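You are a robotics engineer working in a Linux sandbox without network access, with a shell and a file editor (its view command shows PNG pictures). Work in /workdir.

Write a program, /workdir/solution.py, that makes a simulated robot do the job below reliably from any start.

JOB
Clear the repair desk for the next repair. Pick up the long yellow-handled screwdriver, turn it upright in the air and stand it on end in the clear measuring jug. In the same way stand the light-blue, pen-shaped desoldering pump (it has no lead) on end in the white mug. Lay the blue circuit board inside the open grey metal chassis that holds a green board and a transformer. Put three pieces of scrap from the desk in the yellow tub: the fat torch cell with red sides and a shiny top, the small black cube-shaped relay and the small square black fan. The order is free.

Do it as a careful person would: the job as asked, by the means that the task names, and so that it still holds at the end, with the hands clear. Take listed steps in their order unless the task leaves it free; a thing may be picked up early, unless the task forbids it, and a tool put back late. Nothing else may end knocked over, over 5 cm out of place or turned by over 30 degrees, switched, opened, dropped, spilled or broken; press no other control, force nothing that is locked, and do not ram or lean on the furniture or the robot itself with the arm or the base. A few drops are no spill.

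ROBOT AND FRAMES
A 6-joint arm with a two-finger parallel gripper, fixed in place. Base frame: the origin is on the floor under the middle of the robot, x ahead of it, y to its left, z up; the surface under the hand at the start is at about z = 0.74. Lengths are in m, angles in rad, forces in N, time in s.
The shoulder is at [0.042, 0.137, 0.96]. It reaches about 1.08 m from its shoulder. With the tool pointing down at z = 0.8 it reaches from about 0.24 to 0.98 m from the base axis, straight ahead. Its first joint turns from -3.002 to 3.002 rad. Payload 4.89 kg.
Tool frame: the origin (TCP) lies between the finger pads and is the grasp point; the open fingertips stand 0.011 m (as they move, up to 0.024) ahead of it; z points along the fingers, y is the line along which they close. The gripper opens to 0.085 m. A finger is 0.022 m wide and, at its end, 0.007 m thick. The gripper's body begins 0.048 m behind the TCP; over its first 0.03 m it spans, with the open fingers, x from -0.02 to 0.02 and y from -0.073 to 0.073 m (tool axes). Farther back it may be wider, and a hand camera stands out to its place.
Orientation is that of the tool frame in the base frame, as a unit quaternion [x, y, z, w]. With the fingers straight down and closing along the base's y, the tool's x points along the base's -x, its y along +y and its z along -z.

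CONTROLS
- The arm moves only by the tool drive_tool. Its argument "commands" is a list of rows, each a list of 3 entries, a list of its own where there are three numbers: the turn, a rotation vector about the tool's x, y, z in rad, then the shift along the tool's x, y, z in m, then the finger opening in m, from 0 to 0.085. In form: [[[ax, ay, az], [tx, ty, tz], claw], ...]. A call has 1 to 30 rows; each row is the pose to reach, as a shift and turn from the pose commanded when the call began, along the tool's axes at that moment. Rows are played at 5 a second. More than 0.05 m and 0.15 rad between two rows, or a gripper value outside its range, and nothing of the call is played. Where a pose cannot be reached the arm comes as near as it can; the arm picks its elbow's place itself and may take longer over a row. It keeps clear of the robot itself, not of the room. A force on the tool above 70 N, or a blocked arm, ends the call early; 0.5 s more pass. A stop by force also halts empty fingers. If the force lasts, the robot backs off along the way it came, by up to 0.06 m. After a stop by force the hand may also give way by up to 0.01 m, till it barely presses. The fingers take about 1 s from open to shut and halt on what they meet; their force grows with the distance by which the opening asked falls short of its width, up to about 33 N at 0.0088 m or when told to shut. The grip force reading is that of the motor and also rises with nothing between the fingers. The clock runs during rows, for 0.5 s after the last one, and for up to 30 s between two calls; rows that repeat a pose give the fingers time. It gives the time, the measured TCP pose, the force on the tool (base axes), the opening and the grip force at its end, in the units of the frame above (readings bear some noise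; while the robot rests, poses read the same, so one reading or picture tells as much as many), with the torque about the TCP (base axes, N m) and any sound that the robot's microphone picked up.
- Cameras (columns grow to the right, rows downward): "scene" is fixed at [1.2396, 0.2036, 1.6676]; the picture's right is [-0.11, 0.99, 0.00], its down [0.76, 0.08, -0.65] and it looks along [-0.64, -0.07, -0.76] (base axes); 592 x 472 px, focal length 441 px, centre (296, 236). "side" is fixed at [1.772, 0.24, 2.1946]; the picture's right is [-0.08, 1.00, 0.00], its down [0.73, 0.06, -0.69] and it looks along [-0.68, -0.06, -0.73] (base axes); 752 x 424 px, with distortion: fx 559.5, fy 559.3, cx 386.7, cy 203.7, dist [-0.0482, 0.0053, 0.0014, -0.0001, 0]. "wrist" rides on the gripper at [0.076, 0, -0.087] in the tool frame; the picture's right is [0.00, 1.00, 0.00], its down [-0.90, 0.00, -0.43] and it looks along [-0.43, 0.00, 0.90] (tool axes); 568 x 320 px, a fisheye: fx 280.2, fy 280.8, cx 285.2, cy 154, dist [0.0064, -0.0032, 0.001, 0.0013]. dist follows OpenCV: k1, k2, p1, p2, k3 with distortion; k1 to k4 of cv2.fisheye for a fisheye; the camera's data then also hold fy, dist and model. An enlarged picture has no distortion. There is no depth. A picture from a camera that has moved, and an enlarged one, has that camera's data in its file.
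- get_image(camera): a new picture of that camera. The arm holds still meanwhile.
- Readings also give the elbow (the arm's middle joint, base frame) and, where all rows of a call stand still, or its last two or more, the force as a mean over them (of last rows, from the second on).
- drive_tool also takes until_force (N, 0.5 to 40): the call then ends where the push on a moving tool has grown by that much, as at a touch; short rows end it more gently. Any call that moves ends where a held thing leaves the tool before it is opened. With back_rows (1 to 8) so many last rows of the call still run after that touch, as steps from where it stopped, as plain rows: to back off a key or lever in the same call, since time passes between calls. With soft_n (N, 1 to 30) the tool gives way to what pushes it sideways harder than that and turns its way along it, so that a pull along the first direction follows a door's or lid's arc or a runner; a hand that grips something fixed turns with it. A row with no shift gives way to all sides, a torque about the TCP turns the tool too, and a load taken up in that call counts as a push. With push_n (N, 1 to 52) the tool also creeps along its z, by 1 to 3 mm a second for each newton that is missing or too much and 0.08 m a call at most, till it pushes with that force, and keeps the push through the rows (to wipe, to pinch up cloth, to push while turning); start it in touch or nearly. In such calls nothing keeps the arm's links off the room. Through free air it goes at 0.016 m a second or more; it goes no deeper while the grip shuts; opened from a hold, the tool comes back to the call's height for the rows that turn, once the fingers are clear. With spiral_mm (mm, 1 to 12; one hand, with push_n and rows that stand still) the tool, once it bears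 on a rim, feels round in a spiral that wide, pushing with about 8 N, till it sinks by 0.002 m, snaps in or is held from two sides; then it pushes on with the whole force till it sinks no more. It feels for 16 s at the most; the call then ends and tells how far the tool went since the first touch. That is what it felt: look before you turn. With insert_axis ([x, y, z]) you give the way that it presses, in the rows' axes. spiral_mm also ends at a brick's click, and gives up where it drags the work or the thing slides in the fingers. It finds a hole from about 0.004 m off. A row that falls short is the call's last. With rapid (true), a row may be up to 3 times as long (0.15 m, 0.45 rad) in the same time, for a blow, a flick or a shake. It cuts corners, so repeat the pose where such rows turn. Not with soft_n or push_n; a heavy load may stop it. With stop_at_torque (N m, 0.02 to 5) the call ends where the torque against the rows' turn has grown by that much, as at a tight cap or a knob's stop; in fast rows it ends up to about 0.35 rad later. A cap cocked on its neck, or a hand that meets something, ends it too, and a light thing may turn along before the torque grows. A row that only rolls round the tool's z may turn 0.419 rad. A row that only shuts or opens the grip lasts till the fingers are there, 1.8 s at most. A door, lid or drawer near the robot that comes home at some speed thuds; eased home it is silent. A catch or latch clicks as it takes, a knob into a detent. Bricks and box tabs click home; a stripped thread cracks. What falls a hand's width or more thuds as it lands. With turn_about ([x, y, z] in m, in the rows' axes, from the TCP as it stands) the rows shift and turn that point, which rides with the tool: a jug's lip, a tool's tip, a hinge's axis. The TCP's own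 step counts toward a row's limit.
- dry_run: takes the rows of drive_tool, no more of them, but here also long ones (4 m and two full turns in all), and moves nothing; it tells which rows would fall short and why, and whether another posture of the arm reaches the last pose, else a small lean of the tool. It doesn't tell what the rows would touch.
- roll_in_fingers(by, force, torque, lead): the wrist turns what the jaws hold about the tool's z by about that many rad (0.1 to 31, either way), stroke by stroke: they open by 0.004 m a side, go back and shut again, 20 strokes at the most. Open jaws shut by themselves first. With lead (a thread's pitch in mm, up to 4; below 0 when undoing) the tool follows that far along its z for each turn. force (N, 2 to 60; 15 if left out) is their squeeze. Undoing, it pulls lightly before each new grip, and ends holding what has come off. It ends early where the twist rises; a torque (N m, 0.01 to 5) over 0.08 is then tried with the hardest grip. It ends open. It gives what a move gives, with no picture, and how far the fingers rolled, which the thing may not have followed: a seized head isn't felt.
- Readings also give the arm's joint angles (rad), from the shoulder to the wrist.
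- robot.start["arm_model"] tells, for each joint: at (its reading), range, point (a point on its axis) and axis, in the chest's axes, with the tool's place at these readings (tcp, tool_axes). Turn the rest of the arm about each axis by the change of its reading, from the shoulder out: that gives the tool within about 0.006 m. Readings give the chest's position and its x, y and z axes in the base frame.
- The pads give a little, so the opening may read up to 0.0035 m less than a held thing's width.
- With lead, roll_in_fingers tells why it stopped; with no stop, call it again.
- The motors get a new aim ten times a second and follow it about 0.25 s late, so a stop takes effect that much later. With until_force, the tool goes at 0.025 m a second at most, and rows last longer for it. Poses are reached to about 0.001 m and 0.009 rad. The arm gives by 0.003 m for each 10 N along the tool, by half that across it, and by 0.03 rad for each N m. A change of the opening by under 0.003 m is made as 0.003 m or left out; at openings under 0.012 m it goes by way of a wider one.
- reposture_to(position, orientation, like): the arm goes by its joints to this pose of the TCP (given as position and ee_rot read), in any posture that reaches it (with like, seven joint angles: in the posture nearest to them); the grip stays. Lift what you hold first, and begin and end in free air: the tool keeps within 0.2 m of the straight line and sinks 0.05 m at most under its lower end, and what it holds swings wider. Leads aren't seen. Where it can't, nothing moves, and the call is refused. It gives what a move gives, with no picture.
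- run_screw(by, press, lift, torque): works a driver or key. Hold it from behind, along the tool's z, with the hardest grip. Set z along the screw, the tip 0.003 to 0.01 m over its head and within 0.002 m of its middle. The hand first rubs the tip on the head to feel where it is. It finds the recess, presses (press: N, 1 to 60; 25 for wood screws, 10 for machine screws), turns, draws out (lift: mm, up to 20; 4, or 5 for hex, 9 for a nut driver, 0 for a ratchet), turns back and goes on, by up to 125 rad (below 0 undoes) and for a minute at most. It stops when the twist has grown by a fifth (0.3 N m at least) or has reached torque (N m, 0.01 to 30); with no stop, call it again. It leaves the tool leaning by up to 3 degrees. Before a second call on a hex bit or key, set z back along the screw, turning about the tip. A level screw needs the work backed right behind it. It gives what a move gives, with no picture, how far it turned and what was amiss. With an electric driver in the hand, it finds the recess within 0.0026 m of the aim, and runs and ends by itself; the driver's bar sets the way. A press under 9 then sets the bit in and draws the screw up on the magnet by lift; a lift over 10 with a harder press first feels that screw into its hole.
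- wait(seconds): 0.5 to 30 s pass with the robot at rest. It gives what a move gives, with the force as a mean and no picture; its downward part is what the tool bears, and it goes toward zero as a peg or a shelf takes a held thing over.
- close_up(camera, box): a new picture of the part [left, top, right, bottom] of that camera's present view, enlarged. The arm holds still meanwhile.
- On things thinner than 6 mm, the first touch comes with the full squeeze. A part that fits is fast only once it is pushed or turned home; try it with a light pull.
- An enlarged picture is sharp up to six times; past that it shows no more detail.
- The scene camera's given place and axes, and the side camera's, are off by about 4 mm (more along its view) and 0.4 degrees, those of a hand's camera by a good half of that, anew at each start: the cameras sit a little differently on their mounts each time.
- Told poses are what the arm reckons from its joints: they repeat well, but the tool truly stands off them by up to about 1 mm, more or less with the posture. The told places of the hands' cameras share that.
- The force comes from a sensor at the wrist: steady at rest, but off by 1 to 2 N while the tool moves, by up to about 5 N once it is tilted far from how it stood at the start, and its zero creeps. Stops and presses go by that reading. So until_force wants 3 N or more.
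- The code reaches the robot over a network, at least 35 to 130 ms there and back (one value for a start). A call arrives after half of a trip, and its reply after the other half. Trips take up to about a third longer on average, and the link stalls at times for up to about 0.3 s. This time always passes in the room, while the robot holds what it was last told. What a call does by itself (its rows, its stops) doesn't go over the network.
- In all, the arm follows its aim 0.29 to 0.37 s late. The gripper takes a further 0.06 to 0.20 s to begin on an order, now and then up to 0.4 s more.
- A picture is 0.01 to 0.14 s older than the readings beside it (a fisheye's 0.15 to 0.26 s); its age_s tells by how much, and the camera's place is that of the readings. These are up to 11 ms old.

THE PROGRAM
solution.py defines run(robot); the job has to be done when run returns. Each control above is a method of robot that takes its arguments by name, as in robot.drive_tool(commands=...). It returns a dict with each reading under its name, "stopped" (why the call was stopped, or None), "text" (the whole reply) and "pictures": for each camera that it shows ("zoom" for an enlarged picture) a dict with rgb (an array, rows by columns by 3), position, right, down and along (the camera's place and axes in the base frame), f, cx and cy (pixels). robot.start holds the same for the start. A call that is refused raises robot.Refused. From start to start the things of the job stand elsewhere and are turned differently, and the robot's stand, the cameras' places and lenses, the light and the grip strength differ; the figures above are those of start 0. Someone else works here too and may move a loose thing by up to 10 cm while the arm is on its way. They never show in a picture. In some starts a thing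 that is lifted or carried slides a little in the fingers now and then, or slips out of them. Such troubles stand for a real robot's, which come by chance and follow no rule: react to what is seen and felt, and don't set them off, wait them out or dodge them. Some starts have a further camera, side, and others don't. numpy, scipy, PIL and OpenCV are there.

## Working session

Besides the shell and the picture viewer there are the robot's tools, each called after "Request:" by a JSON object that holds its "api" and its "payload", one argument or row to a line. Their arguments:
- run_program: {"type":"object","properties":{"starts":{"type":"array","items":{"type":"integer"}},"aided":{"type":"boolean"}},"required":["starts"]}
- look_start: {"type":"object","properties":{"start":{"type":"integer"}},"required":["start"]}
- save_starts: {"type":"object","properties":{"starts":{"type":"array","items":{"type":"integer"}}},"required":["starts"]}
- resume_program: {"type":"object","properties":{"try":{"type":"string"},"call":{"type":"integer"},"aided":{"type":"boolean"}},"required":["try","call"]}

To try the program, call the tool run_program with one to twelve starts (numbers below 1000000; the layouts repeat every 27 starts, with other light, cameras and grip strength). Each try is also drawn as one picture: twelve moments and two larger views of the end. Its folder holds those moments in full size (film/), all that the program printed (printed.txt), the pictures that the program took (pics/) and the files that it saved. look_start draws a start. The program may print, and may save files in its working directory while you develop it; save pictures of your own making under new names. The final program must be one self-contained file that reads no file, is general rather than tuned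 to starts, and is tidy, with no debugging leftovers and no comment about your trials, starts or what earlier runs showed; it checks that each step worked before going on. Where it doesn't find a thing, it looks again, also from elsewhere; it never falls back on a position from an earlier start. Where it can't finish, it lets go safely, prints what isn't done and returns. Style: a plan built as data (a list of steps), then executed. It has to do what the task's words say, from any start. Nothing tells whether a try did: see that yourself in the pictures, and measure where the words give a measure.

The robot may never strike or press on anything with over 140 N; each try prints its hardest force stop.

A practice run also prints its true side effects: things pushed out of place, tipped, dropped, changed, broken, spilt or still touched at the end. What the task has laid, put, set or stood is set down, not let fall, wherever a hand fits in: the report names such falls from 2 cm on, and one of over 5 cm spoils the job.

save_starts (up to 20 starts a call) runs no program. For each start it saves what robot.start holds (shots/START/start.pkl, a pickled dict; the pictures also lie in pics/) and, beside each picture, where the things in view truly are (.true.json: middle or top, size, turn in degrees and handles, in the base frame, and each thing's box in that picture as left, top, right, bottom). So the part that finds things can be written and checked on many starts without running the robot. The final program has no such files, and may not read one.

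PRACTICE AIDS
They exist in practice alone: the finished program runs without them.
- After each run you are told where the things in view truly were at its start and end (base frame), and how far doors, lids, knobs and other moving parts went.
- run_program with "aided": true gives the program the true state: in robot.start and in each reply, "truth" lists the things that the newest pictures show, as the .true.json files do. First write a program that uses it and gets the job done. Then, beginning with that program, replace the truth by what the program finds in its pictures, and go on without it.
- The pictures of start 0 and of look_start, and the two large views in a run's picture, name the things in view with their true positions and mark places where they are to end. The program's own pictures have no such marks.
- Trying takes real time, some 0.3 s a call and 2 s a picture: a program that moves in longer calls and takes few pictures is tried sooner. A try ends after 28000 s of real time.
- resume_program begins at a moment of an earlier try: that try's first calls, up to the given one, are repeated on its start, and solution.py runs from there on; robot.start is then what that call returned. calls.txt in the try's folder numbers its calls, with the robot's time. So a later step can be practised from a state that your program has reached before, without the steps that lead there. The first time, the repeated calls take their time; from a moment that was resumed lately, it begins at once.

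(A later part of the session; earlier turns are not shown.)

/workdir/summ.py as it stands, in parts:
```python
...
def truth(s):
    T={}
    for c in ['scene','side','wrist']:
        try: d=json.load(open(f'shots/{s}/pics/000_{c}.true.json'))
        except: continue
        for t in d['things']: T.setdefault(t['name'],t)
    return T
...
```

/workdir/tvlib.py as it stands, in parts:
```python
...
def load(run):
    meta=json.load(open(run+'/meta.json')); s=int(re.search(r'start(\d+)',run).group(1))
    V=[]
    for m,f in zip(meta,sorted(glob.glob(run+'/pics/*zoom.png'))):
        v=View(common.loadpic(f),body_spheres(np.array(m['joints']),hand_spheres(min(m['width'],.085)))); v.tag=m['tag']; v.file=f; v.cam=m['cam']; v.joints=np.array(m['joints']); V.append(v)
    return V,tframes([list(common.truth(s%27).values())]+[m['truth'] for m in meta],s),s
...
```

Request:
{"api": "run_program", "payload": {
  "starts": [1082,1083,1084,1085,1086,1087,1088,1089,1090,1091]
}}

```text
start 1082: the program ran to its end; ended at 415 s after 189 calls; force stops 0; side effects: none; picture: runs/042_start1082/film.png
truly, at the start (base frame, m): red torch cell middle [0.197, 0.628, 0.771], turned -21.0 degrees; flat cell tub middle [0.695, 0.244, 0.78], turned -145.0 degrees; blunt flat screwdriver middle [0.254, 0.339, 0.75], turned -135.0 degrees; jug top [0.638, 0.452, 0.744], turned -45.0 degrees; desoldering pump middle [0.123, 0.512, 0.75], turned -135.0 degrees; test mug top [0.383, 0.27, 0.747], turned 134.0 degrees; circuit board middle [0.88, 0.208, 0.747], turned 137.0 degrees; open receiver chassis middle [0.499, 0.112, 0.772], turned 44.0 degrees; relay middle [0.72, 0.543, 0.752], turned 51.0 degrees; salvaged fan middle [0.821, 0.418, 0.75], turned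 -58.0 degrees; yellow clamp lamp top switch middle [0.869, 0.183, 1.153], turned to -0.0 degrees (shut 0.0, open 44.0); ring choke middle [0.693, 0.045, 0.747], turned 139.0 degrees; thick copper wire spool middle [0.806, 0.005, 0.77], turned 4.0 degrees; speaker driver middle [0.814, 0.112, 0.757], turned -84.0 degrees
truly, at the end (base frame, m): red torch cell middle [0.658, 0.224, 0.775], turned -18.0 degrees; flat cell tub middle [0.695, 0.244, 0.78], turned -144.0 degrees; blunt flat screwdriver middle [0.661, 0.484, 0.844], turned -124.0 degrees; jug top [0.638, 0.452, 0.744], turned -45.0 degrees; desoldering pump middle [0.384, 0.296, 0.837], turned -91.0 degrees; test mug top [0.383, 0.27, 0.747], turned 134.0 degrees; circuit board middle [0.588, 0.131, 0.751], turned 139.0 degrees; open receiver chassis middle [0.499, 0.112, 0.772], turned 44.0 degrees; relay middle [0.712, 0.246, 0.776], turned 98.0 degrees; salvaged fan middle [0.691, 0.262, 0.754], turned 126.0 degrees; yellow clamp lamp top switch middle [0.869, 0.183, 1.153], turned to -0.0 degrees (shut 0.0, open 44.0)
truly, parts that move: yellow clamp lamp top switch turns from 0 (shut) to 44 (open) degrees: -0 at the start, -0 to -0 on the way, -0 at the end; capacitor tester test button slides from 0 (shut) to 3 (open) mm: -0 at the start, -0 to -0 on the way, -0 at the end; remote tester power switch turns from 0 (shut) to 44 (open) degrees: -0 at the start, -0 to -0 on the way, -0 at the end; second salvaged fan rotor turns from 0 (shut) to 360 (open) degrees: -0 at the start, -0 to -0 on the way, 0 at the end; open-backed remote power button slides from 0 (shut) to 3 (open) mm: -0 at the start, -0 to -0 on the way, -0 at the end; capacitor discharger discharge button slides from 0 (shut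) to 3 (open) mm: -0 at the start, -0 to -0 on the way, -0 at the end

start 1083: the program ran to its end; ended at 386 s after 173 calls; force stops 0; side effects: none; picture: runs/042_start1083/film.png
truly, at the start (base frame, m): red torch cell middle [0.417, 0.554, 0.771], turned -160.0 degrees; flat cell tub middle [0.6, -0.01, 0.78], turned -90.0 degrees; blunt flat screwdriver middle [0.329, 0.47, 0.75], turned 72.0 degrees; jug top [0.671, 0.168, 0.744], turned -90.0 degrees; desoldering pump middle [0.219, 0.613, 0.75], turned 66.0 degrees; test mug top [0.243, 0.3, 0.747], turned -77.0 degrees; circuit board middle [0.86, -0.01, 0.747], turned 96.0 degrees; open receiver chassis middle [0.37, 0.033, 0.772], turned -14.0 degrees; relay middle [0.688, -0.103, 0.752], turned -123.0 degrees; salvaged fan middle [0.832, 0.187, 0.75], turned 22.0 degrees; measuring jug middle [0.671, 0.154, 0.812], turned -90.0 degrees; yellow clamp lamp top switch middle [0.644, -0.185, 1.153], turned to -0.0 degrees (shut 0.0, open 44.0); remote tester power switch middle [0.596, 0.26, 0.771], turned to -0.0 degrees (shut 0.0, open 44.0); remote tester middle [0.645, 0.275, 0.777], turned -115.0 degrees; stubby screwdriver middle [0.54, 0.25, 0.756], turned -80.0 degrees; pliers middle [0.457, 0.274, 0.748], turned -90.0 degrees
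truly, at the end (base frame, m): red torch cell middle [0.596, -0.05, 0.775], turned 145.0 degrees; flat cell tub middle [0.6, -0.01, 0.78], turned -90.0 degrees; blunt flat screwdriver middle [0.712, 0.164, 0.845], turned 172.0 degrees; jug top [0.671, 0.168, 0.744], turned -90.0 degrees; desoldering pump middle [0.252, 0.276, 0.837], turned 137.0 degrees; test mug top [0.243, 0.3, 0.747], turned -77.0 degrees; circuit board middle [0.431, -0.033, 0.751], turned -100.0 degrees; open receiver chassis middle [0.37, 0.033, 0.772], turned -14.0 degrees; relay middle [0.613, -0.007, 0.776], turned -62.0 degrees; salvaged fan middle [0.601, -0.001, 0.754], turned 89.0 degrees; yellow clamp lamp top switch middle [0.644, -0.185, 1.153], turned to -0.0 degrees (shut 0.0, open 44.0)
truly, parts that move: yellow clamp lamp top switch turns from 0 (shut) to 44 (open) degrees: -0 at the start, -0 to -0 on the way, -0 at the end; remote tester power switch turns from 0 (shut) to 44 (open) degrees: -0 at the start, -0 to -0 on the way, -0 at the end; capacitor tester test button slides from 0 (shut) to 3 (open) mm: -0 at the start, -0 to -0 on the way, -0 at the end; second salvaged fan rotor turns from 0 (shut) to 360 (open) degrees: 0 at the start, -0.1 to 0 on the way, -0 at the end; capacitor discharger discharge button slides from 0 (shut) to 3 (open) mm: -0 at the start, -0 to -0 on the way, -0 at the end; open-backed remote power button slides from 0 (shut) to 3 (open) mm: -0 at the start, -0 to -0 on the way, -0 at the end; repair desk right drawer slides from 0 (shut) to 390 (open) mm: 0 at the start, 0 to 0 on the way, 0 at the end

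start 1084: the program ran to its end; ended at 450 s after 207 calls; force stops 0; side effects: none; picture: runs/042_start1084/film.png
truly, at the start (base frame, m): red torch cell middle [0.328, 0.105, 0.771], turned 104.0 degrees; flat cell tub middle [0.778, -0.35, 0.78], turned 83.0 degrees; blunt flat screwdriver middle [0.419, 0.06, 0.75], turned 180.0 degrees; jug top [0.771, -0.132, 0.744], turned -90.0 degrees; desoldering pump middle [0.406, 0.239, 0.75], turned 158.0 degrees; test mug top [0.426, -0.019, 0.747], turned -105.0 degrees; circuit board middle [0.912, -0.107, 0.747], turned -173.0 degrees; open receiver chassis middle [0.43, -0.285, 0.772], turned -95.0 degrees; relay middle [0.962, 0.004, 0.752], turned 177.0 degrees; salvaged fan middle [0.974, -0.273, 0.75], turned 26.0 degrees; test mug middle [0.421, -0.036, 0.787], turned -105.0 degrees; pliers middle [0.557, -0.026, 0.748], turned -90.0 degrees; open-backed remote power button middle [0.653, 0.078, 0.764], slid to -0.0 (shut 0.0, open 0.003); stubby screwdriver middle [0.64, -0.05, 0.756], turned -80.0 degrees; remote tester middle [0.745, -0.025, 0.777], turned -115.0 degrees; open-backed remote middle [0.62, 0.14, 0.751], turned -152.0 degrees
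truly, at the end (base frame, m): red torch cell middle [0.756, -0.333, 0.795], turned -106.0 degrees; flat cell tub middle [0.778, -0.35, 0.78], turned 84.0 degrees; blunt flat screwdriver middle [0.783, -0.171, 0.845], turned 110.0 degrees; jug top [0.771, -0.132, 0.744], turned -90.0 degrees; desoldering pump middle [0.443, -0.02, 0.825], turned 161.0 degrees; circuit board middle [0.379, -0.358, 0.752], turned -1.0 degrees; open receiver chassis middle [0.43, -0.285, 0.772], turned -95.0 degrees; relay middle [0.783, -0.37, 0.776], turned 128.0 degrees; salvaged fan middle [0.78, -0.342, 0.754], turned -133.0 degrees
truly, parts that move: open-backed remote power button slides from 0 (shut) to 3 (open) mm: -0 at the start, -0 to -0 on the way, -0 at the end; yellow clamp lamp top switch turns from 0 (shut) to 44 (open) degrees: -0 at the start, -0 to -0 on the way, -0 at the end; capacitor tester test button slides from 0 (shut) to 3 (open) mm: -0 at the start, -0 to -0 on the way, -0 at the end; bench power supply power switch turns from 0 (shut) to 44 (open) degrees: -0 at the start, -0 to -0 on the way, -0 at the end; remote tester power switch turns from 0 (shut) to 44 (open) degrees: -0 at the start, -0 to -0 on the way, -0 at the end; second salvaged fan rotor turns from 0 (shut) to 360 (open) degrees: 0 at the start, -0.1 to 0 on the way, -0.1 at the end; capacitor discharger discharge button slides from 0 (shut) to 3 (open) mm: -0 at the start, -0 to -0 on the way, -0 at the end; repair desk right drawer slides from 0 (shut) to 390 (open) mm: 0 at the start, 0 to 0 on the way, 0 at the end

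start 1085: the program ran to its end; ended at 380 s after 175 calls; force stops 0; side effects: none; picture: runs/042_start1085/film.png
truly, at the start (base frame, m): red torch cell middle [0.262, -0.135, 0.771], turned 92.0 degrees; flat cell tub middle [0.662, -0.473, 0.78], turned 84.0 degrees; blunt flat screwdriver middle [0.369, -0.09, 0.75], turned 180.0 degrees; jug top [0.721, -0.282, 0.744], turned -90.0 degrees; desoldering pump middle [0.338, 0.181, 0.75], turned 78.0 degrees; test mug top [0.402, 0.009, 0.747], turned 175.0 degrees; circuit board middle [0.758, -0.633, 0.747], turned -87.0 degrees; open receiver chassis middle [0.327, -0.384, 0.772], turned -78.0 degrees; relay middle [0.821, -0.444, 0.752], turned 16.0 degrees; salvaged fan middle [0.916, -0.498, 0.75], turned 65.0 degrees; ring choke middle [0.472, -0.609, 0.747], turned 94.0 degrees
truly, at the end (base frame, m): red torch cell middle [0.673, -0.432, 0.775], turned -152.0 degrees; flat cell tub middle [0.662, -0.473, 0.78], turned 84.0 degrees; blunt flat screwdriver middle [0.762, -0.284, 0.845], turned 173.0 degrees; jug top [0.721, -0.282, 0.744], turned -90.0 degrees; desoldering pump middle [0.399, 0.035, 0.837], turned -78.0 degrees; test mug top [0.402, 0.009, 0.747], turned 175.0 degrees; circuit board middle [0.29, -0.465, 0.751], turned -61.0 degrees; open receiver chassis middle [0.327, -0.384, 0.772], turned -78.0 degrees; relay middle [0.652, -0.48, 0.776], turned -11.0 degrees; salvaged fan middle [0.676, -0.482, 0.754], turned 83.0 degrees
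truly, parts that move: yellow clamp lamp top switch turns from 0 (shut) to 44 (open) degrees: -0 at the start, -0 to -0 on the way, -0 at the end; capacitor tester test button slides from 0 (shut) to 3 (open) mm: -0 at the start, -0 to -0 on the way, -0 at the end; bench power supply voltage knob turns from -90 (shut) to 90 (open) degrees: -90 at the start, -90 to -90 on the way, -90 at the end; bench power supply power switch turns from 0 (shut) to 44 (open) degrees: -0 at the start, -0 to -0 on the way, -0 at the end; second salvaged fan rotor turns from 0 (shut) to 360 (open) degrees: 0 at the start, 0 to 0 on the way, 0 at the end; open-backed remote power button slides from 0 (shut) to 3 (open) mm: -0 at the start, -0 to -0 on the way, -0 at the end; repair desk right drawer slides from 0 (shut) to 390 (open) mm: 0 at the start, 0 to 0 on the way, 0 at the end; remote tester power switch turns from 0 (shut) to 44 (open) degrees: -0 at the start, -0 to -0 on the way, -0 at the end

start 1086: the program ran to its end; ended at 548 s after 242 calls; force stops 0; side effects: none; picture: runs/042_start1086/film.png
truly, at the start (base frame, m): red torch cell middle [0.395, 0.341, 0.771], turned -45.0 degrees; flat cell tub middle [0.673, -0.286, 0.78], turned 135.0 degrees; blunt flat screwdriver middle [0.492, 0.239, 0.75], turned -86.0 degrees; jug top [0.771, -0.082, 0.744], turned -90.0 degrees; desoldering pump middle [0.3, 0.326, 0.75], turned -98.0 degrees; test mug top [0.38, -0.033, 0.747], turned 103.0 degrees; circuit board middle [0.79, -0.439, 0.747], turned -112.0 degrees; open receiver chassis middle [0.427, -0.243, 0.772], turned -6.0 degrees; relay middle [0.801, -0.325, 0.752], turned -105.0 degrees; salvaged fan middle [1.048, -0.312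, 0.75], turned -92.0 degrees; test mug middle [0.376, -0.016, 0.787], turned 103.0 degrees; yellow clamp lamp top switch middle [0.744, -0.435, 1.153], turned to -0.0 degrees (shut 0.0, open 44.0); ring choke middle [0.522, -0.409, 0.747], turned 94.0 degrees
truly, at the end (base frame, m): red torch cell middle [0.691, -0.323, 0.792], turned -61.0 degrees; flat cell tub middle [0.674, -0.287, 0.78], turned 136.0 degrees; blunt flat screwdriver middle [0.797, -0.048, 0.845], turned -133.0 degrees; jug top [0.771, -0.082, 0.744], turned -90.0 degrees; desoldering pump middle [0.392, -0.011, 0.837], turned -131.0 degrees; test mug top [0.38, -0.033, 0.747], turned 103.0 degrees; circuit board middle [0.495, -0.299, 0.751], turned 86.0 degrees; open receiver chassis middle [0.427, -0.243, 0.772], turned -6.0 degrees; relay middle [0.656, -0.284, 0.776], turned 165.0 degrees; salvaged fan middle [0.664, -0.289, 0.754], turned -150.0 degrees; yellow clamp lamp top switch middle [0.744, -0.435, 1.153], turned to -0.0 degrees (shut 0.0, open 44.0)
truly, parts that move: yellow clamp lamp top switch turns from 0 (shut) to 44 (open) degrees: -0 at the start, -0 to -0 on the way, -0 at the end; capacitor tester test button slides from 0 (shut) to 3 (open) mm: -0 at the start, -0 to -0 on the way, -0 at the end; bench power supply voltage knob turns from -90 (shut) to 90 (open) degrees: -90 at the start, -90 to -90 on the way, -90 at the end; bench power supply power switch turns from 0 (shut) to 44 (open) degrees: -0 at the start, -0 to -0 on the way, -0 at the end; remote tester power switch turns from 0 (shut) to 44 (open) degrees: -0 at the start, -0 to -0 on the way, -0 at the end; second salvaged fan rotor turns from 0 (shut) to 360 (open) degrees: 0 at the start, 0 to 20.8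 on the way, 20.8 at the end; open-backed remote power button slides from 0 (shut) to 3 (open) mm: -0 at the start, -0 to -0 on the way, -0 at the end; repair desk right drawer slides from 0 (shut) to 390 (open) mm: 0 at the start, 0 to 0 on the way, 0 at the end

start 1087: the program ran to its end; ended at 470 s after 223 calls; force stops 0; side effects: none; picture: runs/042_start1087/film.png
truly, at the start (base frame, m): red torch cell middle [0.242, 0.584, 0.771], turned 129.0 degrees; flat cell tub middle [0.585, -0.038, 0.78], turned 70.0 degrees; blunt flat screwdriver middle [0.264, 0.328, 0.75], turned -3.0 degrees; jug top [0.671, 0.168, 0.744], turned -90.0 degrees; desoldering pump middle [0.33, 0.585, 0.75], turned -71.0 degrees; test mug top [0.32, 0.25, 0.747], turned -90.0 degrees; circuit board middle [0.728, -0.111, 0.747], turned 72.0 degrees; open receiver chassis middle [0.36, 0.015, 0.772], turned -82.0 degrees; relay middle [0.752, -0.003, 0.752], turned -93.0 degrees; salvaged fan middle [0.842, -0.015, 0.75], turned 109.0 degrees; measuring jug middle [0.671, 0.154, 0.812], turned -90.0 degrees; remote tester power switch middle [0.596, 0.261, 0.771], turned to -0.0 degrees (shut 0.0, open 44.0); remote tester middle [0.645, 0.275, 0.777], turned -115.0 degrees; stubby screwdriver middle [0.54, 0.25, 0.756], turned -80.0 degrees; pliers middle [0.457, 0.274, 0.748], turned -90.0 degrees; open-backed remote power button middle [0.553, 0.378, 0.764], slid to -0.0 (shut 0.0, open 0.003)
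truly, at the end (base frame, m): red torch cell middle [0.605, 0.001, 0.775], turned -138.0 degrees; flat cell tub middle [0.585, -0.038, 0.78], turned 70.0 degrees; blunt flat screwdriver middle [0.712, 0.159, 0.845], turned 162.0 degrees; jug top [0.671, 0.168, 0.744], turned -90.0 degrees; desoldering pump middle [0.327, 0.276, 0.836], turned -102.0 degrees; test mug top [0.321, 0.251, 0.747], turned -89.0 degrees; circuit board middle [0.323, -0.051, 0.752], turned 2.0 degrees; open receiver chassis middle [0.36, 0.015, 0.772], turned -82.0 degrees; relay middle [0.573, -0.035, 0.776], turned 165.0 degrees; salvaged fan middle [0.584, -0.046, 0.754], turned -22.0 degrees; yellow clamp lamp top switch middle [0.645, -0.185, 1.153], turned to -0.0 degrees (shut 0.0, open 44.0)
truly, parts that move: remote tester power switch turns from 0 (shut) to 44 (open) degrees: -0 at the start, -0 to -0 on the way, -0 at the end; open-backed remote power button slides from 0 (shut) to 3 (open) mm: -0 at the start, -0 to -0 on the way, -0 at the end; yellow clamp lamp top switch turns from 0 (shut) to 44 (open) degrees: -0 at the start, -0 to -0 on the way, -0 at the end; capacitor tester test button slides from 0 (shut) to 3 (open) mm: -0 at the start, -0 to -0 on the way, -0 at the end; second salvaged fan rotor turns from 0 (shut) to 360 (open) degrees: 0 at the start, -0.2 to 0 on the way, -0.2 at the end; repair desk right drawer slides from 0 (shut) to 390 (open) mm: 0 at the start, 0 to 0 on the way, 0 at the end; capacitor discharger discharge button slides from 0 (shut) to 3 (open) mm: -0 at the start, -0 to -0 on the way, -0 at the end

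start 1088: the program ran to its end; ended at 403 s after 186 calls; force stops 0; side effects: none; picture: runs/042_start1088/film.png
truly, at the start (base frame, m): red torch cell middle [0.371, -0.003, 0.771], turned -156.0 degrees; flat cell tub middle [0.62, -0.494, 0.78], turned 75.0 degrees; blunt flat screwdriver middle [0.369, -0.09, 0.75], turned 180.0 degrees; jug top [0.72, -0.282, 0.744], turned -90.0 degrees; desoldering pump middle [0.306, 0.086, 0.75], turned 172.0 degrees; test mug top [0.33, -0.208, 0.747], turned 48.0 degrees; circuit board middle [0.87, -0.372, 0.747], turned -73.0 degrees; open receiver chassis middle [0.41, -0.435, 0.772], turned -82.0 degrees; relay middle [0.938, -0.176, 0.752], turned -114.0 degrees; salvaged fan middle [0.957, -0.494, 0.75], turned -19.0 degrees; open-backed remote power button middle [0.603, -0.072, 0.764], slid to -0.0 (shut 0.0, open 0.003); remote tester power switch middle [0.646, -0.19, 0.771], turned to -0.0 degrees (shut 0.0, open 44.0); remote tester middle [0.695, -0.175, 0.777], turned -115.0 degrees; stubby screwdriver middle [0.59, -0.2, 0.756], turned -80.0 degrees; pliers middle [0.507, -0.176, 0.748], turned -90.0 degrees; open-backed remote middle [0.57, -0.01, 0.751], turned -152.0 degrees
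truly, at the end (base frame, m): red torch cell middle [0.596, -0.494, 0.795], turned -140.0 degrees; flat cell tub middle [0.62, -0.494, 0.78], turned 75.0 degrees; blunt flat screwdriver middle [0.761, -0.267, 0.845], turned -162.0 degrees; jug top [0.72, -0.282, 0.744], turned -90.0 degrees; desoldering pump middle [0.353, -0.198, 0.837], turned -155.0 degrees; test mug top [0.33, -0.208, 0.747], turned 48.0 degrees; circuit board middle [0.369, -0.502, 0.751], turned -177.0 degrees; open receiver chassis middle [0.41, -0.435, 0.772], turned -82.0 degrees; relay middle [0.613, -0.531, 0.755], turned 163.0 degrees; salvaged fan middle [0.616, -0.488, 0.754], turned -14.0 degrees
truly, parts that move: open-backed remote power button slides from 0 (shut) to 3 (open) mm: -0 at the start, -0 to -0 on the way, -0 at the end; remote tester power switch turns from 0 (shut) to 44 (open) degrees: -0 at the start, -0 to -0 on the way, -0 at the end; bench power supply power switch turns from 0 (shut) to 44 (open) degrees: -0 at the start, -0 to -0 on the way, -0 at the end; bench power supply voltage knob turns from -90 (shut) to 90 (open) degrees: -90 at the start, -90 to -90 on the way, -90 at the end; capacitor tester test button slides from 0 (shut) to 3 (open) mm: -0 at the start, -0 to -0 on the way, -0 at the end; yellow clamp lamp top switch turns from 0 (shut) to 44 (open) degrees: -0 at the start, -0 to -0 on the way, -0 at the end; second salvaged fan rotor turns from 0 (shut) to 360 (open) degrees: 0 at the start, 0 to 0.4 on the way, 0.4 at the end; repair desk right drawer slides from 0 (shut) to 390 (open) mm: 0 at the start, 0 to 0 on the way, 0 at the end

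start 1089: the program ran to its end; ended at 388 s after 172 calls; force stops 0; side effects: none; picture: runs/042_start1089/film.png
truly, at the start (base frame, m): red torch cell middle [0.265, 0.37, 0.771], turned 40.0 degrees; flat cell tub middle [0.764, 0.223, 0.78], turned 43.0 degrees; blunt flat screwdriver middle [0.289, 0.303, 0.75], turned -135.0 degrees; jug top [0.673, 0.416, 0.744], turned -45.0 degrees; desoldering pump middle [0.099, 0.49, 0.75], turned 55.0 degrees; circuit board middle [0.748, 0.604, 0.747], turned 169.0 degrees; open receiver chassis middle [0.562, 0.088, 0.772], turned -37.0 degrees; relay middle [0.875, 0.271, 0.752], turned 116.0 degrees; salvaged fan middle [0.892, 0.368, 0.75], turned -121.0 degrees; measuring jug middle [0.684, 0.406, 0.812], turned -45.0 degrees; yellow clamp lamp top switch middle [0.905, 0.148, 1.153], turned to -0.0 degrees (shut 0.0, open 44.0); remote tester power switch middle [0.555, 0.429, 0.771], turned to -0.0 degrees (shut 0.0, open 44.0); stubby screwdriver middle [0.523, 0.382, 0.756], turned -35.0 degrees; remote tester middle [0.58, 0.474, 0.777], turned -70.0 degrees; pliers middle [0.448, 0.34, 0.748], turned -45.0 degrees; open-backed remote power button middle [0.442, 0.482, 0.764], slid to -0.0 (shut 0.0, open 0.003)
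truly, at the end (base frame, m): red torch cell middle [0.737, 0.193, 0.775], turned 61.0 degrees; flat cell tub middle [0.765, 0.223, 0.78], turned 43.0 degrees; blunt flat screwdriver middle [0.713, 0.405, 0.845], turned 166.0 degrees; jug top [0.673, 0.416, 0.744], turned -45.0 degrees; desoldering pump middle [0.304, 0.156, 0.836], turned 83.0 degrees; test mug top [0.31, 0.181, 0.747], turned -135.0 degrees; circuit board middle [0.583, 0.014, 0.752], turned 53.0 degrees; open receiver chassis middle [0.562, 0.088, 0.772], turned -37.0 degrees; relay middle [0.787, 0.243, 0.776], turned 156.0 degrees; salvaged fan middle [0.78, 0.216, 0.754], turned -139.0 degrees
truly, parts that move: yellow clamp lamp top switch turns from 0 (shut) to 44 (open) degrees: -0 at the start, -0 to -0 on the way, -0 at the end; remote tester power switch turns from 0 (shut) to 44 (open) degrees: -0 at the start, -0 to -0 on the way, -0 at the end; open-backed remote power button slides from 0 (shut) to 3 (open) mm: -0 at the start, -0 to -0 on the way, -0 at the end; capacitor tester test button slides from 0 (shut) to 3 (open) mm: -0 at the start, -0 to -0 on the way, -0 at the end; bench power supply power switch turns from 0 (shut) to 44 (open) degrees: -0 at the start, -0 to -0 on the way, -0 at the end; capacitor discharger discharge button slides from 0 (shut) to 3 (open) mm: -0 at the start, -0 to -0 on the way, -0 at the end; second salvaged fan rotor turns from 0 (shut) to 360 (open) degrees: -0 at the start, -0 to -0 on the way, -0 at the end; repair desk right drawer slides from 0 (shut) to 390 (open) mm: 0 at the start, 0 to 0 on the way, 0 at the end

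start 1090: the program ran to its end; ended at 383 s after 176 calls; force stops 0; side effects: none; picture: runs/042_start1090/film.png
truly, at the start (base frame, m): red torch cell middle [0.39, -0.141, 0.771], turned 77.0 degrees; flat cell tub middle [0.278, -0.739, 0.78], turned -104.0 degrees; blunt flat screwdriver middle [0.339, -0.254, 0.75], turned 135.0 degrees; jug top [0.452, -0.638, 0.744], turned -135.0 degrees; desoldering pump middle [0.51, -0.03, 0.75], turned 33.0 degrees; test mug top [0.17, -0.276, 0.747], turned 46.0 degrees; circuit board middle [0.248, -0.937, 0.747], turned 48.0 degrees; open receiver chassis middle [0.106, -0.544, 0.772], turned -46.0 degrees; relay middle [0.499, -0.925, 0.752], turned -148.0 degrees; salvaged fan middle [0.6, -0.751, 0.75], turned -137.0 degrees; test mug middle [0.182, -0.263, 0.787], turned 46.0 degrees; yellow penlight cell middle [0.552, -0.291, 0.759], turned 163.0 degrees; pliers middle [0.376, -0.412, 0.748], turned -135.0 degrees; open-backed remote middle [0.537, -0.339, 0.751], turned 163.0 degrees; open-backed remote power button middle [0.517, -0.406, 0.764], slid to -0.0 (shut 0.0, open 0.003); stubby screwdriver middle [0.417, -0.488, 0.756], turned -125.0 degrees
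truly, at the end (base frame, m): red torch cell middle [0.284, -0.696, 0.775], turned -139.0 degrees; flat cell tub middle [0.278, -0.739, 0.78], turned -104.0 degrees; blunt flat screwdriver middle [0.49, -0.658, 0.845], turned 130.0 degrees; jug top [0.452, -0.638, 0.744], turned -135.0 degrees; desoldering pump middle [0.144, -0.279, 0.837], turned 14.0 degrees; test mug top [0.17, -0.276, 0.747], turned 46.0 degrees; circuit board middle [0.118, -0.627, 0.751], turned 45.0 degrees; open receiver chassis middle [0.106, -0.544, 0.772], turned -46.0 degrees; relay middle [0.265, -0.75, 0.776], turned 82.0 degrees; salvaged fan middle [0.281, -0.751, 0.754], turned 164.0 degrees
truly, parts that move: open-backed remote power button slides from 0 (shut) to 3 (open) mm: -0 at the start, -0 to -0 on the way, -0 at the end; capacitor tester test button slides from 0 (shut) to 3 (open) mm: -0 at the start, -0 to -0 on the way, -0 at the end; bench power supply power switch turns from 0 (shut) to 44 (open) degrees: -0 at the start, -0 to -0 on the way, -0 at the end; yellow clamp lamp top switch turns from 0 (shut) to 44 (open) degrees: -0 at the start, -0 to -0 on the way, -0 at the end; remote tester power switch turns from 0 (shut) to 44 (open) degrees: -0 at the start, -0 to -0 on the way, -0 at the end; capacitor discharger discharge button slides from 0 (shut) to 3 (open) mm: -0 at the start, -0 to -0 on the way, -0 at the end; second salvaged fan rotor turns from 0 (shut) to 360 (open) degrees: -0 at the start, -0.3 to -0 on the way, -0.3 at the end; repair desk right drawer slides from 0 (shut) to 390 (open) mm: 0 at the start, 0 to 0 on the way, 0 at the end

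start 1091: the program ran to its end; ended at 442 s after 197 calls; force stops 0; side effects: none; picture: runs/042_start1091/film.png
truly, at the start (base frame, m): red torch cell middle [0.03, 0.585, 0.771], turned -166.0 degrees; flat cell tub middle [0.698, 0.31, 0.78], turned 7.0 degrees; blunt flat screwdriver middle [0.193, 0.254, 0.75], turned 120.0 degrees; jug top [0.61, 0.463, 0.744], turned 46.0 degrees; desoldering pump middle [0.009, 0.464, 0.75], turned -28.0 degrees; test mug top [0.234, 0.354, 0.747], turned 129.0 degrees; circuit board middle [0.856, 0.434, 0.747], turned -38.0 degrees; open receiver chassis middle [0.436, 0.117, 0.772], turned 133.0 degrees; relay middle [0.578, 0.644, 0.752], turned 86.0 degrees; salvaged fan middle [0.74, 0.608, 0.75], turned -20.0 degrees; yellow clamp lamp top switch middle [0.834, 0.219, 1.153], turned to -0.0 degrees (shut 0.0, open 44.0); ring choke middle [0.658, 0.08, 0.747], turned 139.0 degrees; thick copper wire spool middle [0.771, 0.04, 0.77], turned 4.0 degrees; speaker driver middle [0.779, 0.147, 0.757], turned -84.0 degrees; medium capacitor middle [0.85, 0.085, 0.76], turned 91.0 degrees; circuit board middle [0.735, -0.159, 0.747], turned 45.0 degrees
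truly, at the end (base frame, m): red torch cell middle [0.717, 0.299, 0.795], turned -157.0 degrees; flat cell tub middle [0.699, 0.31, 0.78], turned 7.0 degrees; blunt flat screwdriver middle [0.623, 0.504, 0.845], turned -83.0 degrees; jug top [0.61, 0.463, 0.744], turned 46.0 degrees; desoldering pump middle [0.23, 0.38, 0.837], turned -89.0 degrees; test mug top [0.234, 0.354, 0.747], turned 129.0 degrees; circuit board middle [0.43, 0.197, 0.751], turned -145.0 degrees; open receiver chassis middle [0.436, 0.117, 0.772], turned 133.0 degrees; relay middle [0.717, 0.336, 0.776], turned 8.0 degrees; salvaged fan middle [0.691, 0.308, 0.754], turned -173.0 degrees; yellow clamp lamp top switch middle [0.834, 0.219, 1.153], turned to -0.0 degrees (shut 0.0, open 44.0)
truly, parts that move: yellow clamp lamp top switch turns from 0 (shut) to 44 (open) degrees: -0 at the start, -0 to -0 on the way, -0 at the end; capacitor tester test button slides from 0 (shut) to 3 (open) mm: -0 at the start, -0 to -0 on the way, -0 at the end; remote tester power switch turns from 0 (shut) to 44 (open) degrees: -0 at the start, -0 to -0 on the way, -0 at the end; second salvaged fan rotor turns from 0 (shut) to 360 (open) degrees: -0 at the start, -0 to -0 on the way, 0 at the end; capacitor discharger discharge button slides from 0 (shut) to 3 (open) mm: -0 at the start, -0 to -0 on the way, -0 at the end; repair desk right drawer slides from 0 (shut) to 390 (open) mm: 0 at the start, 0 to 0 on the way, 0 at the end; open-backed remote power button slides from 0 (shut) to 3 (open) mm: -0 at the start, -0 to -0 on the way, -0 at the end
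```

```bash
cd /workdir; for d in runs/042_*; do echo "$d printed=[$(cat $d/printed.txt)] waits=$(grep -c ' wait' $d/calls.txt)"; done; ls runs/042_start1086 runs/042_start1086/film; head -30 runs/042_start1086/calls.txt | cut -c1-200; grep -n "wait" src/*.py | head
```

```text
runs/042_start1082 printed=[] waits=0
runs/042_start1083 printed=[] waits=0
runs/042_start1084 printed=[] waits=0
runs/042_start1085 printed=[] waits=0
runs/042_start1086 printed=[] waits=2
runs/042_start1087 printed=[] waits=2
runs/042_start1088 printed=[] waits=0
runs/042_start1089 printed=[] waits=0
runs/042_start1090 printed=[] waits=0
runs/042_start1091 printed=[] waits=1
runs/042_start1086:
calls.txt
film
film.png
pics
printed.txt
solution.py

runs/042_start1086/film:
00_0s.png
01_24s.png
02_70s.png
03_96s.png
04_121s.png
05_155s.png
06_199s.png
07_248s.png
08_296s.png
09_367s.png
10_437s.png
11_548s.png
1 2.6 s drive_tool
2 5.9 s drive_tool
3 5.9 s close_up
4 8.3 s drive_tool
5 8.3 s close_up
6 10.5 s drive_tool
7 10.6 s close_up
8 13.1 s drive_tool
9 13.2 s close_up
10 15.8 s drive_tool
11 15.8 s close_up
12 18.8 s drive_tool
13 18.8 s close_up
14 21.4 s drive_tool
15 21.4 s close_up
16 24.0 s drive_tool
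17 24.1 s close_up
18 27.0 s drive_tool
19 27.1 s close_up
20 30.1 s drive_tool
21 30.1 s close_up
22 32.5 s drive_tool
23 32.5 s close_up
24 35.1 s drive_tool
25 35.1 s close_up
26 35.2 s close_up
27 35.3 s close_up
28 35.3 s close_up
29 35.4 s close_up
30 70.3 s drive_tool
src/i_zhand.py:56:                    self.reading = self.call('wait', seconds=1.0)
src/x_lean.py:21:        hand.grip(w + .018); robot.wait(seconds=2.5)
src/z_dev.py:22:        a = robot.get_image(camera='scene'); b = robot.get_image(camera='wrist'); w = robot.wait(seconds=0.5)
```

View /workdir/runs/042_start1086/film.png

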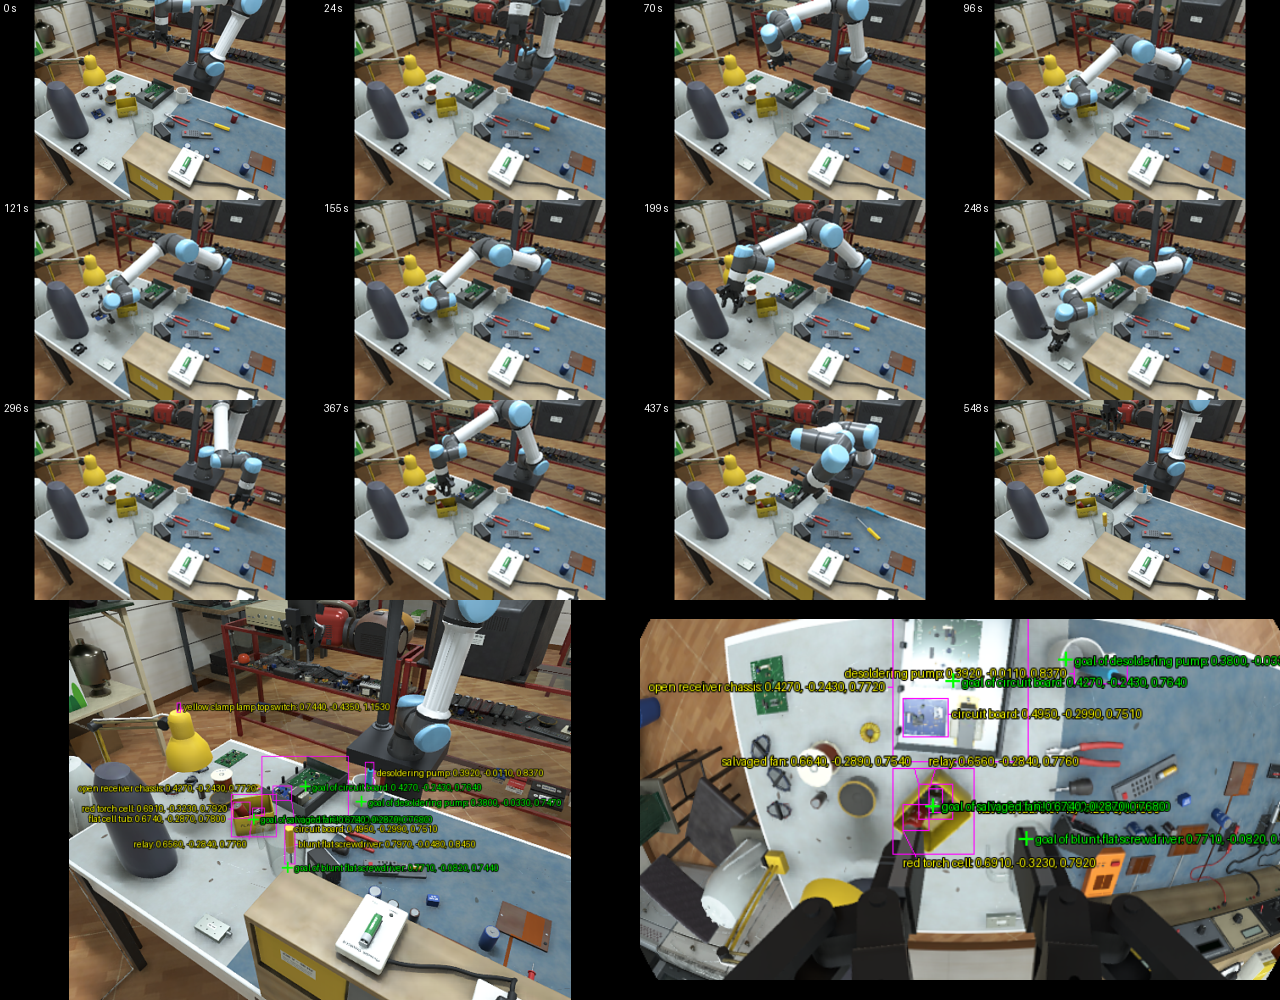

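```bash
cd /workdir && sed -n 35,75p src/i_zhand.py; for s in 1086 1087 1091; do echo == $s; grep -n -B3 -A3 ' wait' runs/042_start$s/calls.txt | cut -d- -f2- | cut -c1-120; done; python3 - <<'E'
import json,glob
for s in (0,1,6):
    seen=set()
    for f in glob.glob(f'shots/{s}/pics/*.true.json')+glob.glob(f'shots/{s}/*.true.json'):
        d=json.load(open(f))
        L=d if isinstance(d,list) else d.get('things',d.get('truth',[]))
        for t in L:
            if 'fan' in t['name']:
                k=(t['name'],tuple(t.get('middle',t.get('top'))))
                if k not in seen: seen.add(k); print(s,k)
E
ls runs/042_start1086/pics | head -5; ls runs/042_start1086/pics | wc -l
```

```text
            return getattr(self.robot, control)(**arguments)
        except self.robot.Refused as refusal:
            raise Setback(f'the robot refused: {refusal}') from refusal

    def view(self, camera, box):
        reply = self.call('close_up', camera=camera, box=[int(value) for value in box])
        shot_taken(camera, self, reply)  # DEV
        return View(reply['pictures']['zoom'], body_spheres(self.joints, hand_spheres(self.width)))

    def drive(self, poses, **options):
        """Play the poses as rows; returns why the robot stopped early, or None."""
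        for batch in np.array_split(np.asarray(poses), -(-len(poses) // 30)):
            change = inverse(self.aim) @ batch
            rows = [[vector.tolist(), shift.tolist(), self.order]
                    for vector, shift in zip(turn_vector(change), change[:, :3, 3])]
            self.reading = self.call('drive_tool', commands=rows, **options)
            self.aim, why = batch[-1], self.reading['stopped']
            if why or length(self.aim[:3, 3] - self.measured[:3, 3]) > 0.012:
                self.aim, why = self.measured, why or 'the arm fell short'
                note('stop', self.reading['t'], why[:70], self.reading['contact_force'], self.aim[:3, 3], self.width)  # DEV
                if 'left the tool' in why:
                    self.reading = self.call('wait', seconds=1.0)
            if self.load and self.width < 0.008:
                self.lose_load()
            if why:
                return why
        return None

    def go(self, joints):
        """Go to a posture by a way that keeps clear of the room, slowing down at each bend."""
        route = not np.isnan(joints[0]) and find_route(self.room, self.joints, joints, self.spheres(), bool(self.load))
        if not route:
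            raise Blocked('the arm has no clear way')
        poses = [self.aim]
        for start, end in zip(route, route[1:]):
            postures = np.linspace(start, end, 200)
            line, gaps = tool_pose(postures), self.room.clearance(postures[::4], self.spheres()).repeat(4)[1:]
            change = inverse(line[:-1]) @ line[1:]
            rows = np.cumsum(np.maximum(length(change[:, :3, 3]) / 0.04, length(turn_vector(change)) / 0.12) + 1e-6)
            pace = np.clip(np.minimum(np.sqrt(0.5 * np.minimum(rows, rows[-1] - rows)), gaps / 0.03), 0.2, 1)
            clock = np.cumsum(np.diff(rows, prepend=0) / pace)
== 1086
40 90.6 s close_up
41 92.7 s drive_tool
42 95.0 s drive_tool
43:43 96.5 s wait
44 103.2 s drive_tool
45 103.3 s close_up
46 108.4 s drive_tool
-
172 403.9 s close_up
173 404.0 s close_up
174 407.1 s drive_tool
175:175 408.6 s wait
176 414.3 s drive_tool
177 414.4 s close_up
178 418.1 s drive_tool
== 1087
110 246.5 s drive_tool
111 246.6 s close_up
112 250.9 s drive_tool
113:113 252.4 s wait
114 255.4 s drive_tool
115 255.4 s close_up
116 258.9 s drive_tool
-
192 404.8 s close_up
193 406.6 s drive_tool
194 408.8 s drive_tool
195:195 410.3 s wait
196 414.2 s drive_tool
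197 418.1 s drive_tool
198 418.1 s close_up
== 1091
165 377.3 s close_up
166 377.4 s close_up
167 382.1 s drive_tool
168:168 383.7 s wait
169 386.1 s drive_tool
170 386.1 s close_up
171 389.6 s drive_tool
000_scene.json
000_scene.png
000_side.json
000_side.png
000_wrist.json
204Traceback (most recent call last):
  File "<stdin>", line 9, in <module>
TypeError: 'NoneType' object is not iterable
```

```bash
cd /workdir; cat summ.py | head -30; cmp solution.py bak/final_2.py && echo same; for s in 1086 1087 1091; do echo == $s; ls runs/042_start$s/pics | grep png | tr '\n' ' ' | cut -c1-400; echo; done; cat runs/042_start1086/pics/$(ls runs/042_start1086/pics | grep json | sed -n 30p) | head -40
```

```text
import json,glob,sys,pickle
import numpy as np
def truth(s):
    T={}
    for c in ['scene','side','wrist']:
        try: d=json.load(open(f'shots/{s}/pics/000_{c}.true.json'))
        except: continue
        for t in d['things']: T.setdefault(t['name'],t)
    return T
if __name__=='__main__':
  S=sorted(int(x.split('/')[1]) for x in glob.glob('shots/*'))
  names=set()
  for s in S: names|=set(truth(s))
  print(names)
  for n in ["red torch cell","flat cell tub","blunt flat screwdriver","jug","desoldering pump","test mug","circuit board","open receiver chassis","relay","salvaged fan"]:
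    print(n)
    for s in S:
        t=truth(s).get(n)
        if t: print('  ',s,t.get('centre',t.get('top')),t['size'],t['yaw'],t.get('tilt'),t.get('foot_top_z'),t.get('handles',''))
        else: print('  ',s,None)
  for s in S:
    d=pickle.load(open(f'shots/{s}/start.pkl','rb'))
    print(s,d['position'],d['chest position'],[(c,p['position'].round(2).tolist(),p['f'],p['rgb'].shape[:2]) for c,p in d['pictures'].items()])
same
== 1086
000_scene.png 000_side.png 000_wrist.png 004_zoom.png 006_zoom.png 008_zoom.png 011_zoom.png 013_zoom.png 016_zoom.png 018_zoom.png 021_zoom.png 023_zoom.png 026_zoom.png 028_zoom.png 031_zoom.png 032_zoom.png 033_zoom.png 034_zoom.png 035_zoom.png 038_zoom.png 041_zoom.png 045_zoom.png 047_zoom.png 050_zoom.png 057_zoom.png 059_zoom.png 064_zoom.png 070_zoom.png 073_zoom.png 077_zoom.png 079_zoom

== 1087
000_scene.png 000_side.png 000_wrist.png 004_zoom.png 006_zoom.png 008_zoom.png 011_zoom.png 013_zoom.png 016_zoom.png 018_zoom.png 021_zoom.png 023_zoom.png 026_zoom.png 028_zoom.png 030_zoom.png 031_zoom.png 032_zoom.png 033_zoom.png 035_zoom.png 038_zoom.png 040_zoom.png 045_zoom.png 047_zoom.png 050_zoom.png 054_zoom.png 057_zoom.png 061_zoom.png 064_zoom.png 067_zoom.png 069_zoom.png 073_zoom

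== 1091
000_scene.png 000_side.png 000_wrist.png 004_zoom.png 006_zoom.png 009_zoom.png 011_zoom.png 013_zoom.png 016_zoom.png 018_zoom.png 021_zoom.png 023_zoom.png 026_zoom.png 028_zoom.png 030_zoom.png 031_zoom.png 032_zoom.png 034_zoom.png 035_zoom.png 038_zoom.png 040_zoom.png 044_zoom.png 047_zoom.png 049_zoom.png 053_zoom.png 057_zoom.png 061_zoom.png 065_zoom.png 068_zoom.png 070_zoom.png 076_zoom

{"position": [0.8177, -0.3543, 0.9313], "right": [-0.9508, 0.3095, -0.0007], "down": [0.2954, 0.9069, -0.3004], "along": [-0.0923, -0.2859, -0.9538], "f": 382.0, "cx": 286.6, "cy": 270.1, "age_s": 0.173}
```

```bash
cd /workdir && cat > slips.py <<'E'
# pictures before and after each 'left the tool' stop of a final-build run
import sys, glob, cv2, numpy as np
rows=[]
for run in sys.argv[1:]:
    calls=[l.split() for l in open(f'runs/{run}/calls.txt') if l.strip()]
    pics=sorted(glob.glob(f'runs/{run}/pics/*_zoom.png'))
    shots=[c for c in calls if c[3]=='close_up']
    assert len(shots)==len(pics),(len(shots),len(pics))
    for c in calls:
        if c[3]!='wait': continue
        k=sum(int(s[0])<int(c[0]) for s in shots); row=[]
        for j in range(k-3,k+3):
            im=cv2.resize(cv2.imread(pics[j]),(215,215))
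            cv2.putText(im,f'{run[-4:]} {shots[j][1]}s',(3,16),0,.55,(0,0,255) if j>=k else (255,0,0),2); row.append(im)
        rows.append(np.hstack(row))
cv2.imwrite('v/slips042.png',np.vstack(rows))
E
python3 slips.py 042_start1086 042_start1087 042_start1091; python3 - <<'E'
from summ import truth
for s in list(range(0,40)):
    T=truth(s); L=[(n,t.get('centre',t.get('top'))) for n,t in T.items() if 'fan' in n]
    if len(L)>1: print(s,L)
E
```

```text
34 [('salvaged fan', [0.842, -0.015, 0.75]), ('second salvaged fan rotor', [0.842, -0.015, 0.751])]
```

View /workdir/v/slips042.png

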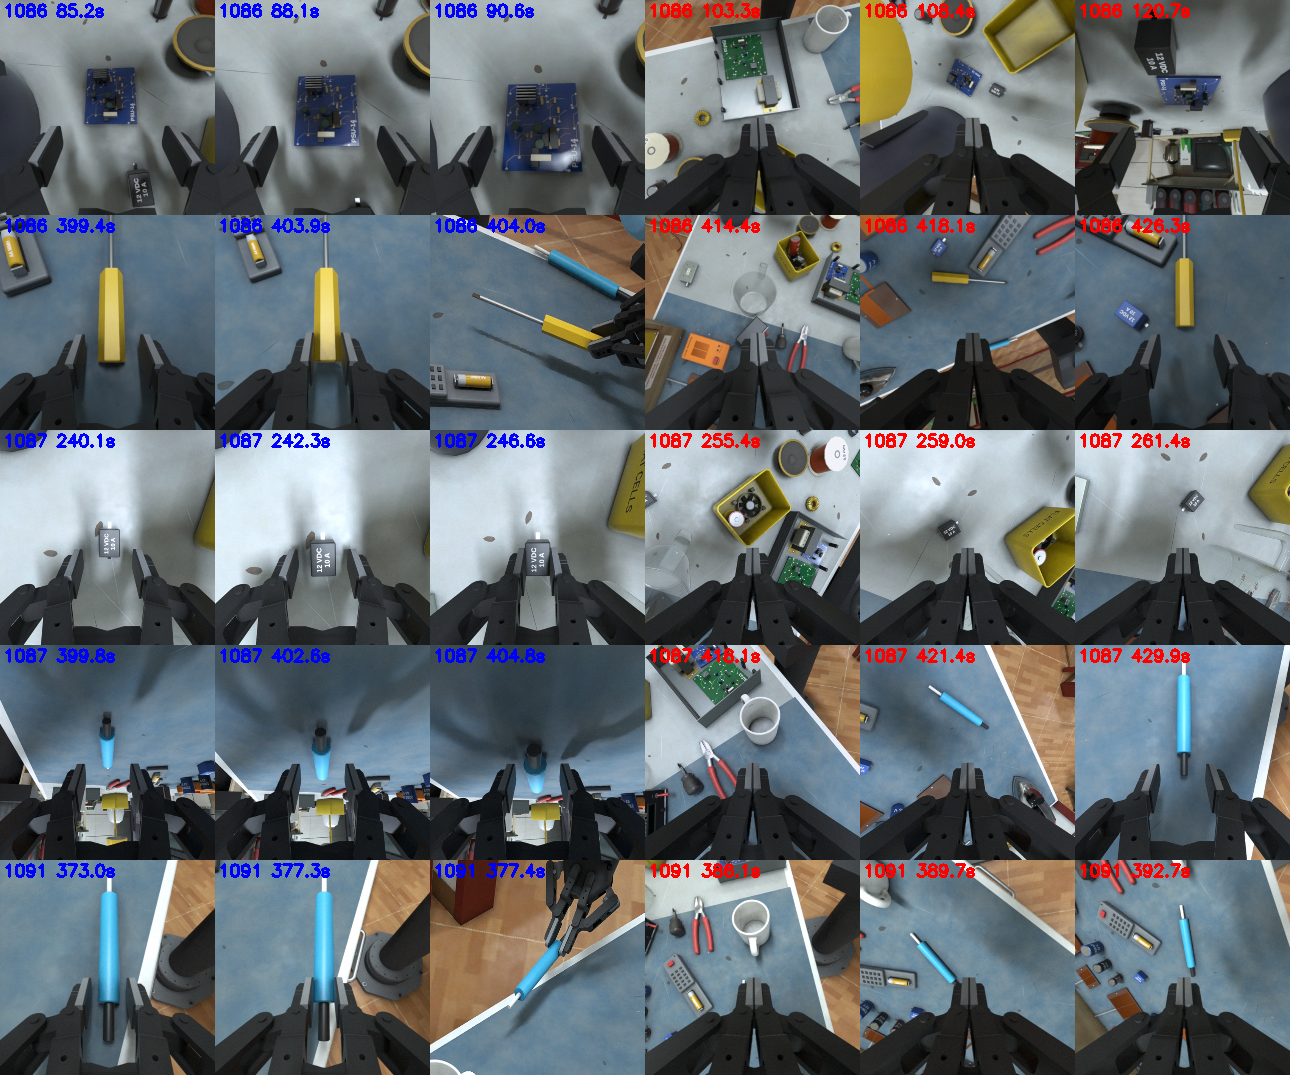

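```bash
cd /workdir; cmp solution.py runs/042_start1091/solution.py && echo "solution.py is the file that was run"; grep -n "#" solution.py | cut -c1-130; python3 - <<'E'
import glob, cv2, numpy as np
ims=[]
for d in sorted(glob.glob('runs/042_*')):
    im=cv2.imread(sorted(glob.glob(d+'/film/*.png'))[-1]); im=cv2.resize(im,(480,383))
    cv2.putText(im,d[-4:],(4,22),0,.8,(0,0,255),2); ims.append(im)
ims+=[0*ims[0]]*2
cv2.imwrite('v/ends042.png',np.vstack([np.hstack(ims[i:i+4]) for i in range(0,12,4)]))
E
```

```text
solution.py is the file that was run
33:# ---------------------------------------------------------------- poses (4 x 4 matrices, or stacks of them)
118:# ---------------------------------------------------------------- the arm's geometry
215:# ---------------------------------------------------------------- solids
470:# ---------------------------------------------------------------- keeping clear
654:# ---------------------------------------------------------------- seeing
786:# ---------------------------------------------------------------- finding things
947:# ---------------------------------------------------------------- choosing poses
1108:# ---------------------------------------------------------------- the kinds of step
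1261:# ---------------------------------------------------------------- driving the robot
1372:# ---------------------------------------------------------------- looking
1576:# ---------------------------------------------------------------- doing the job
```

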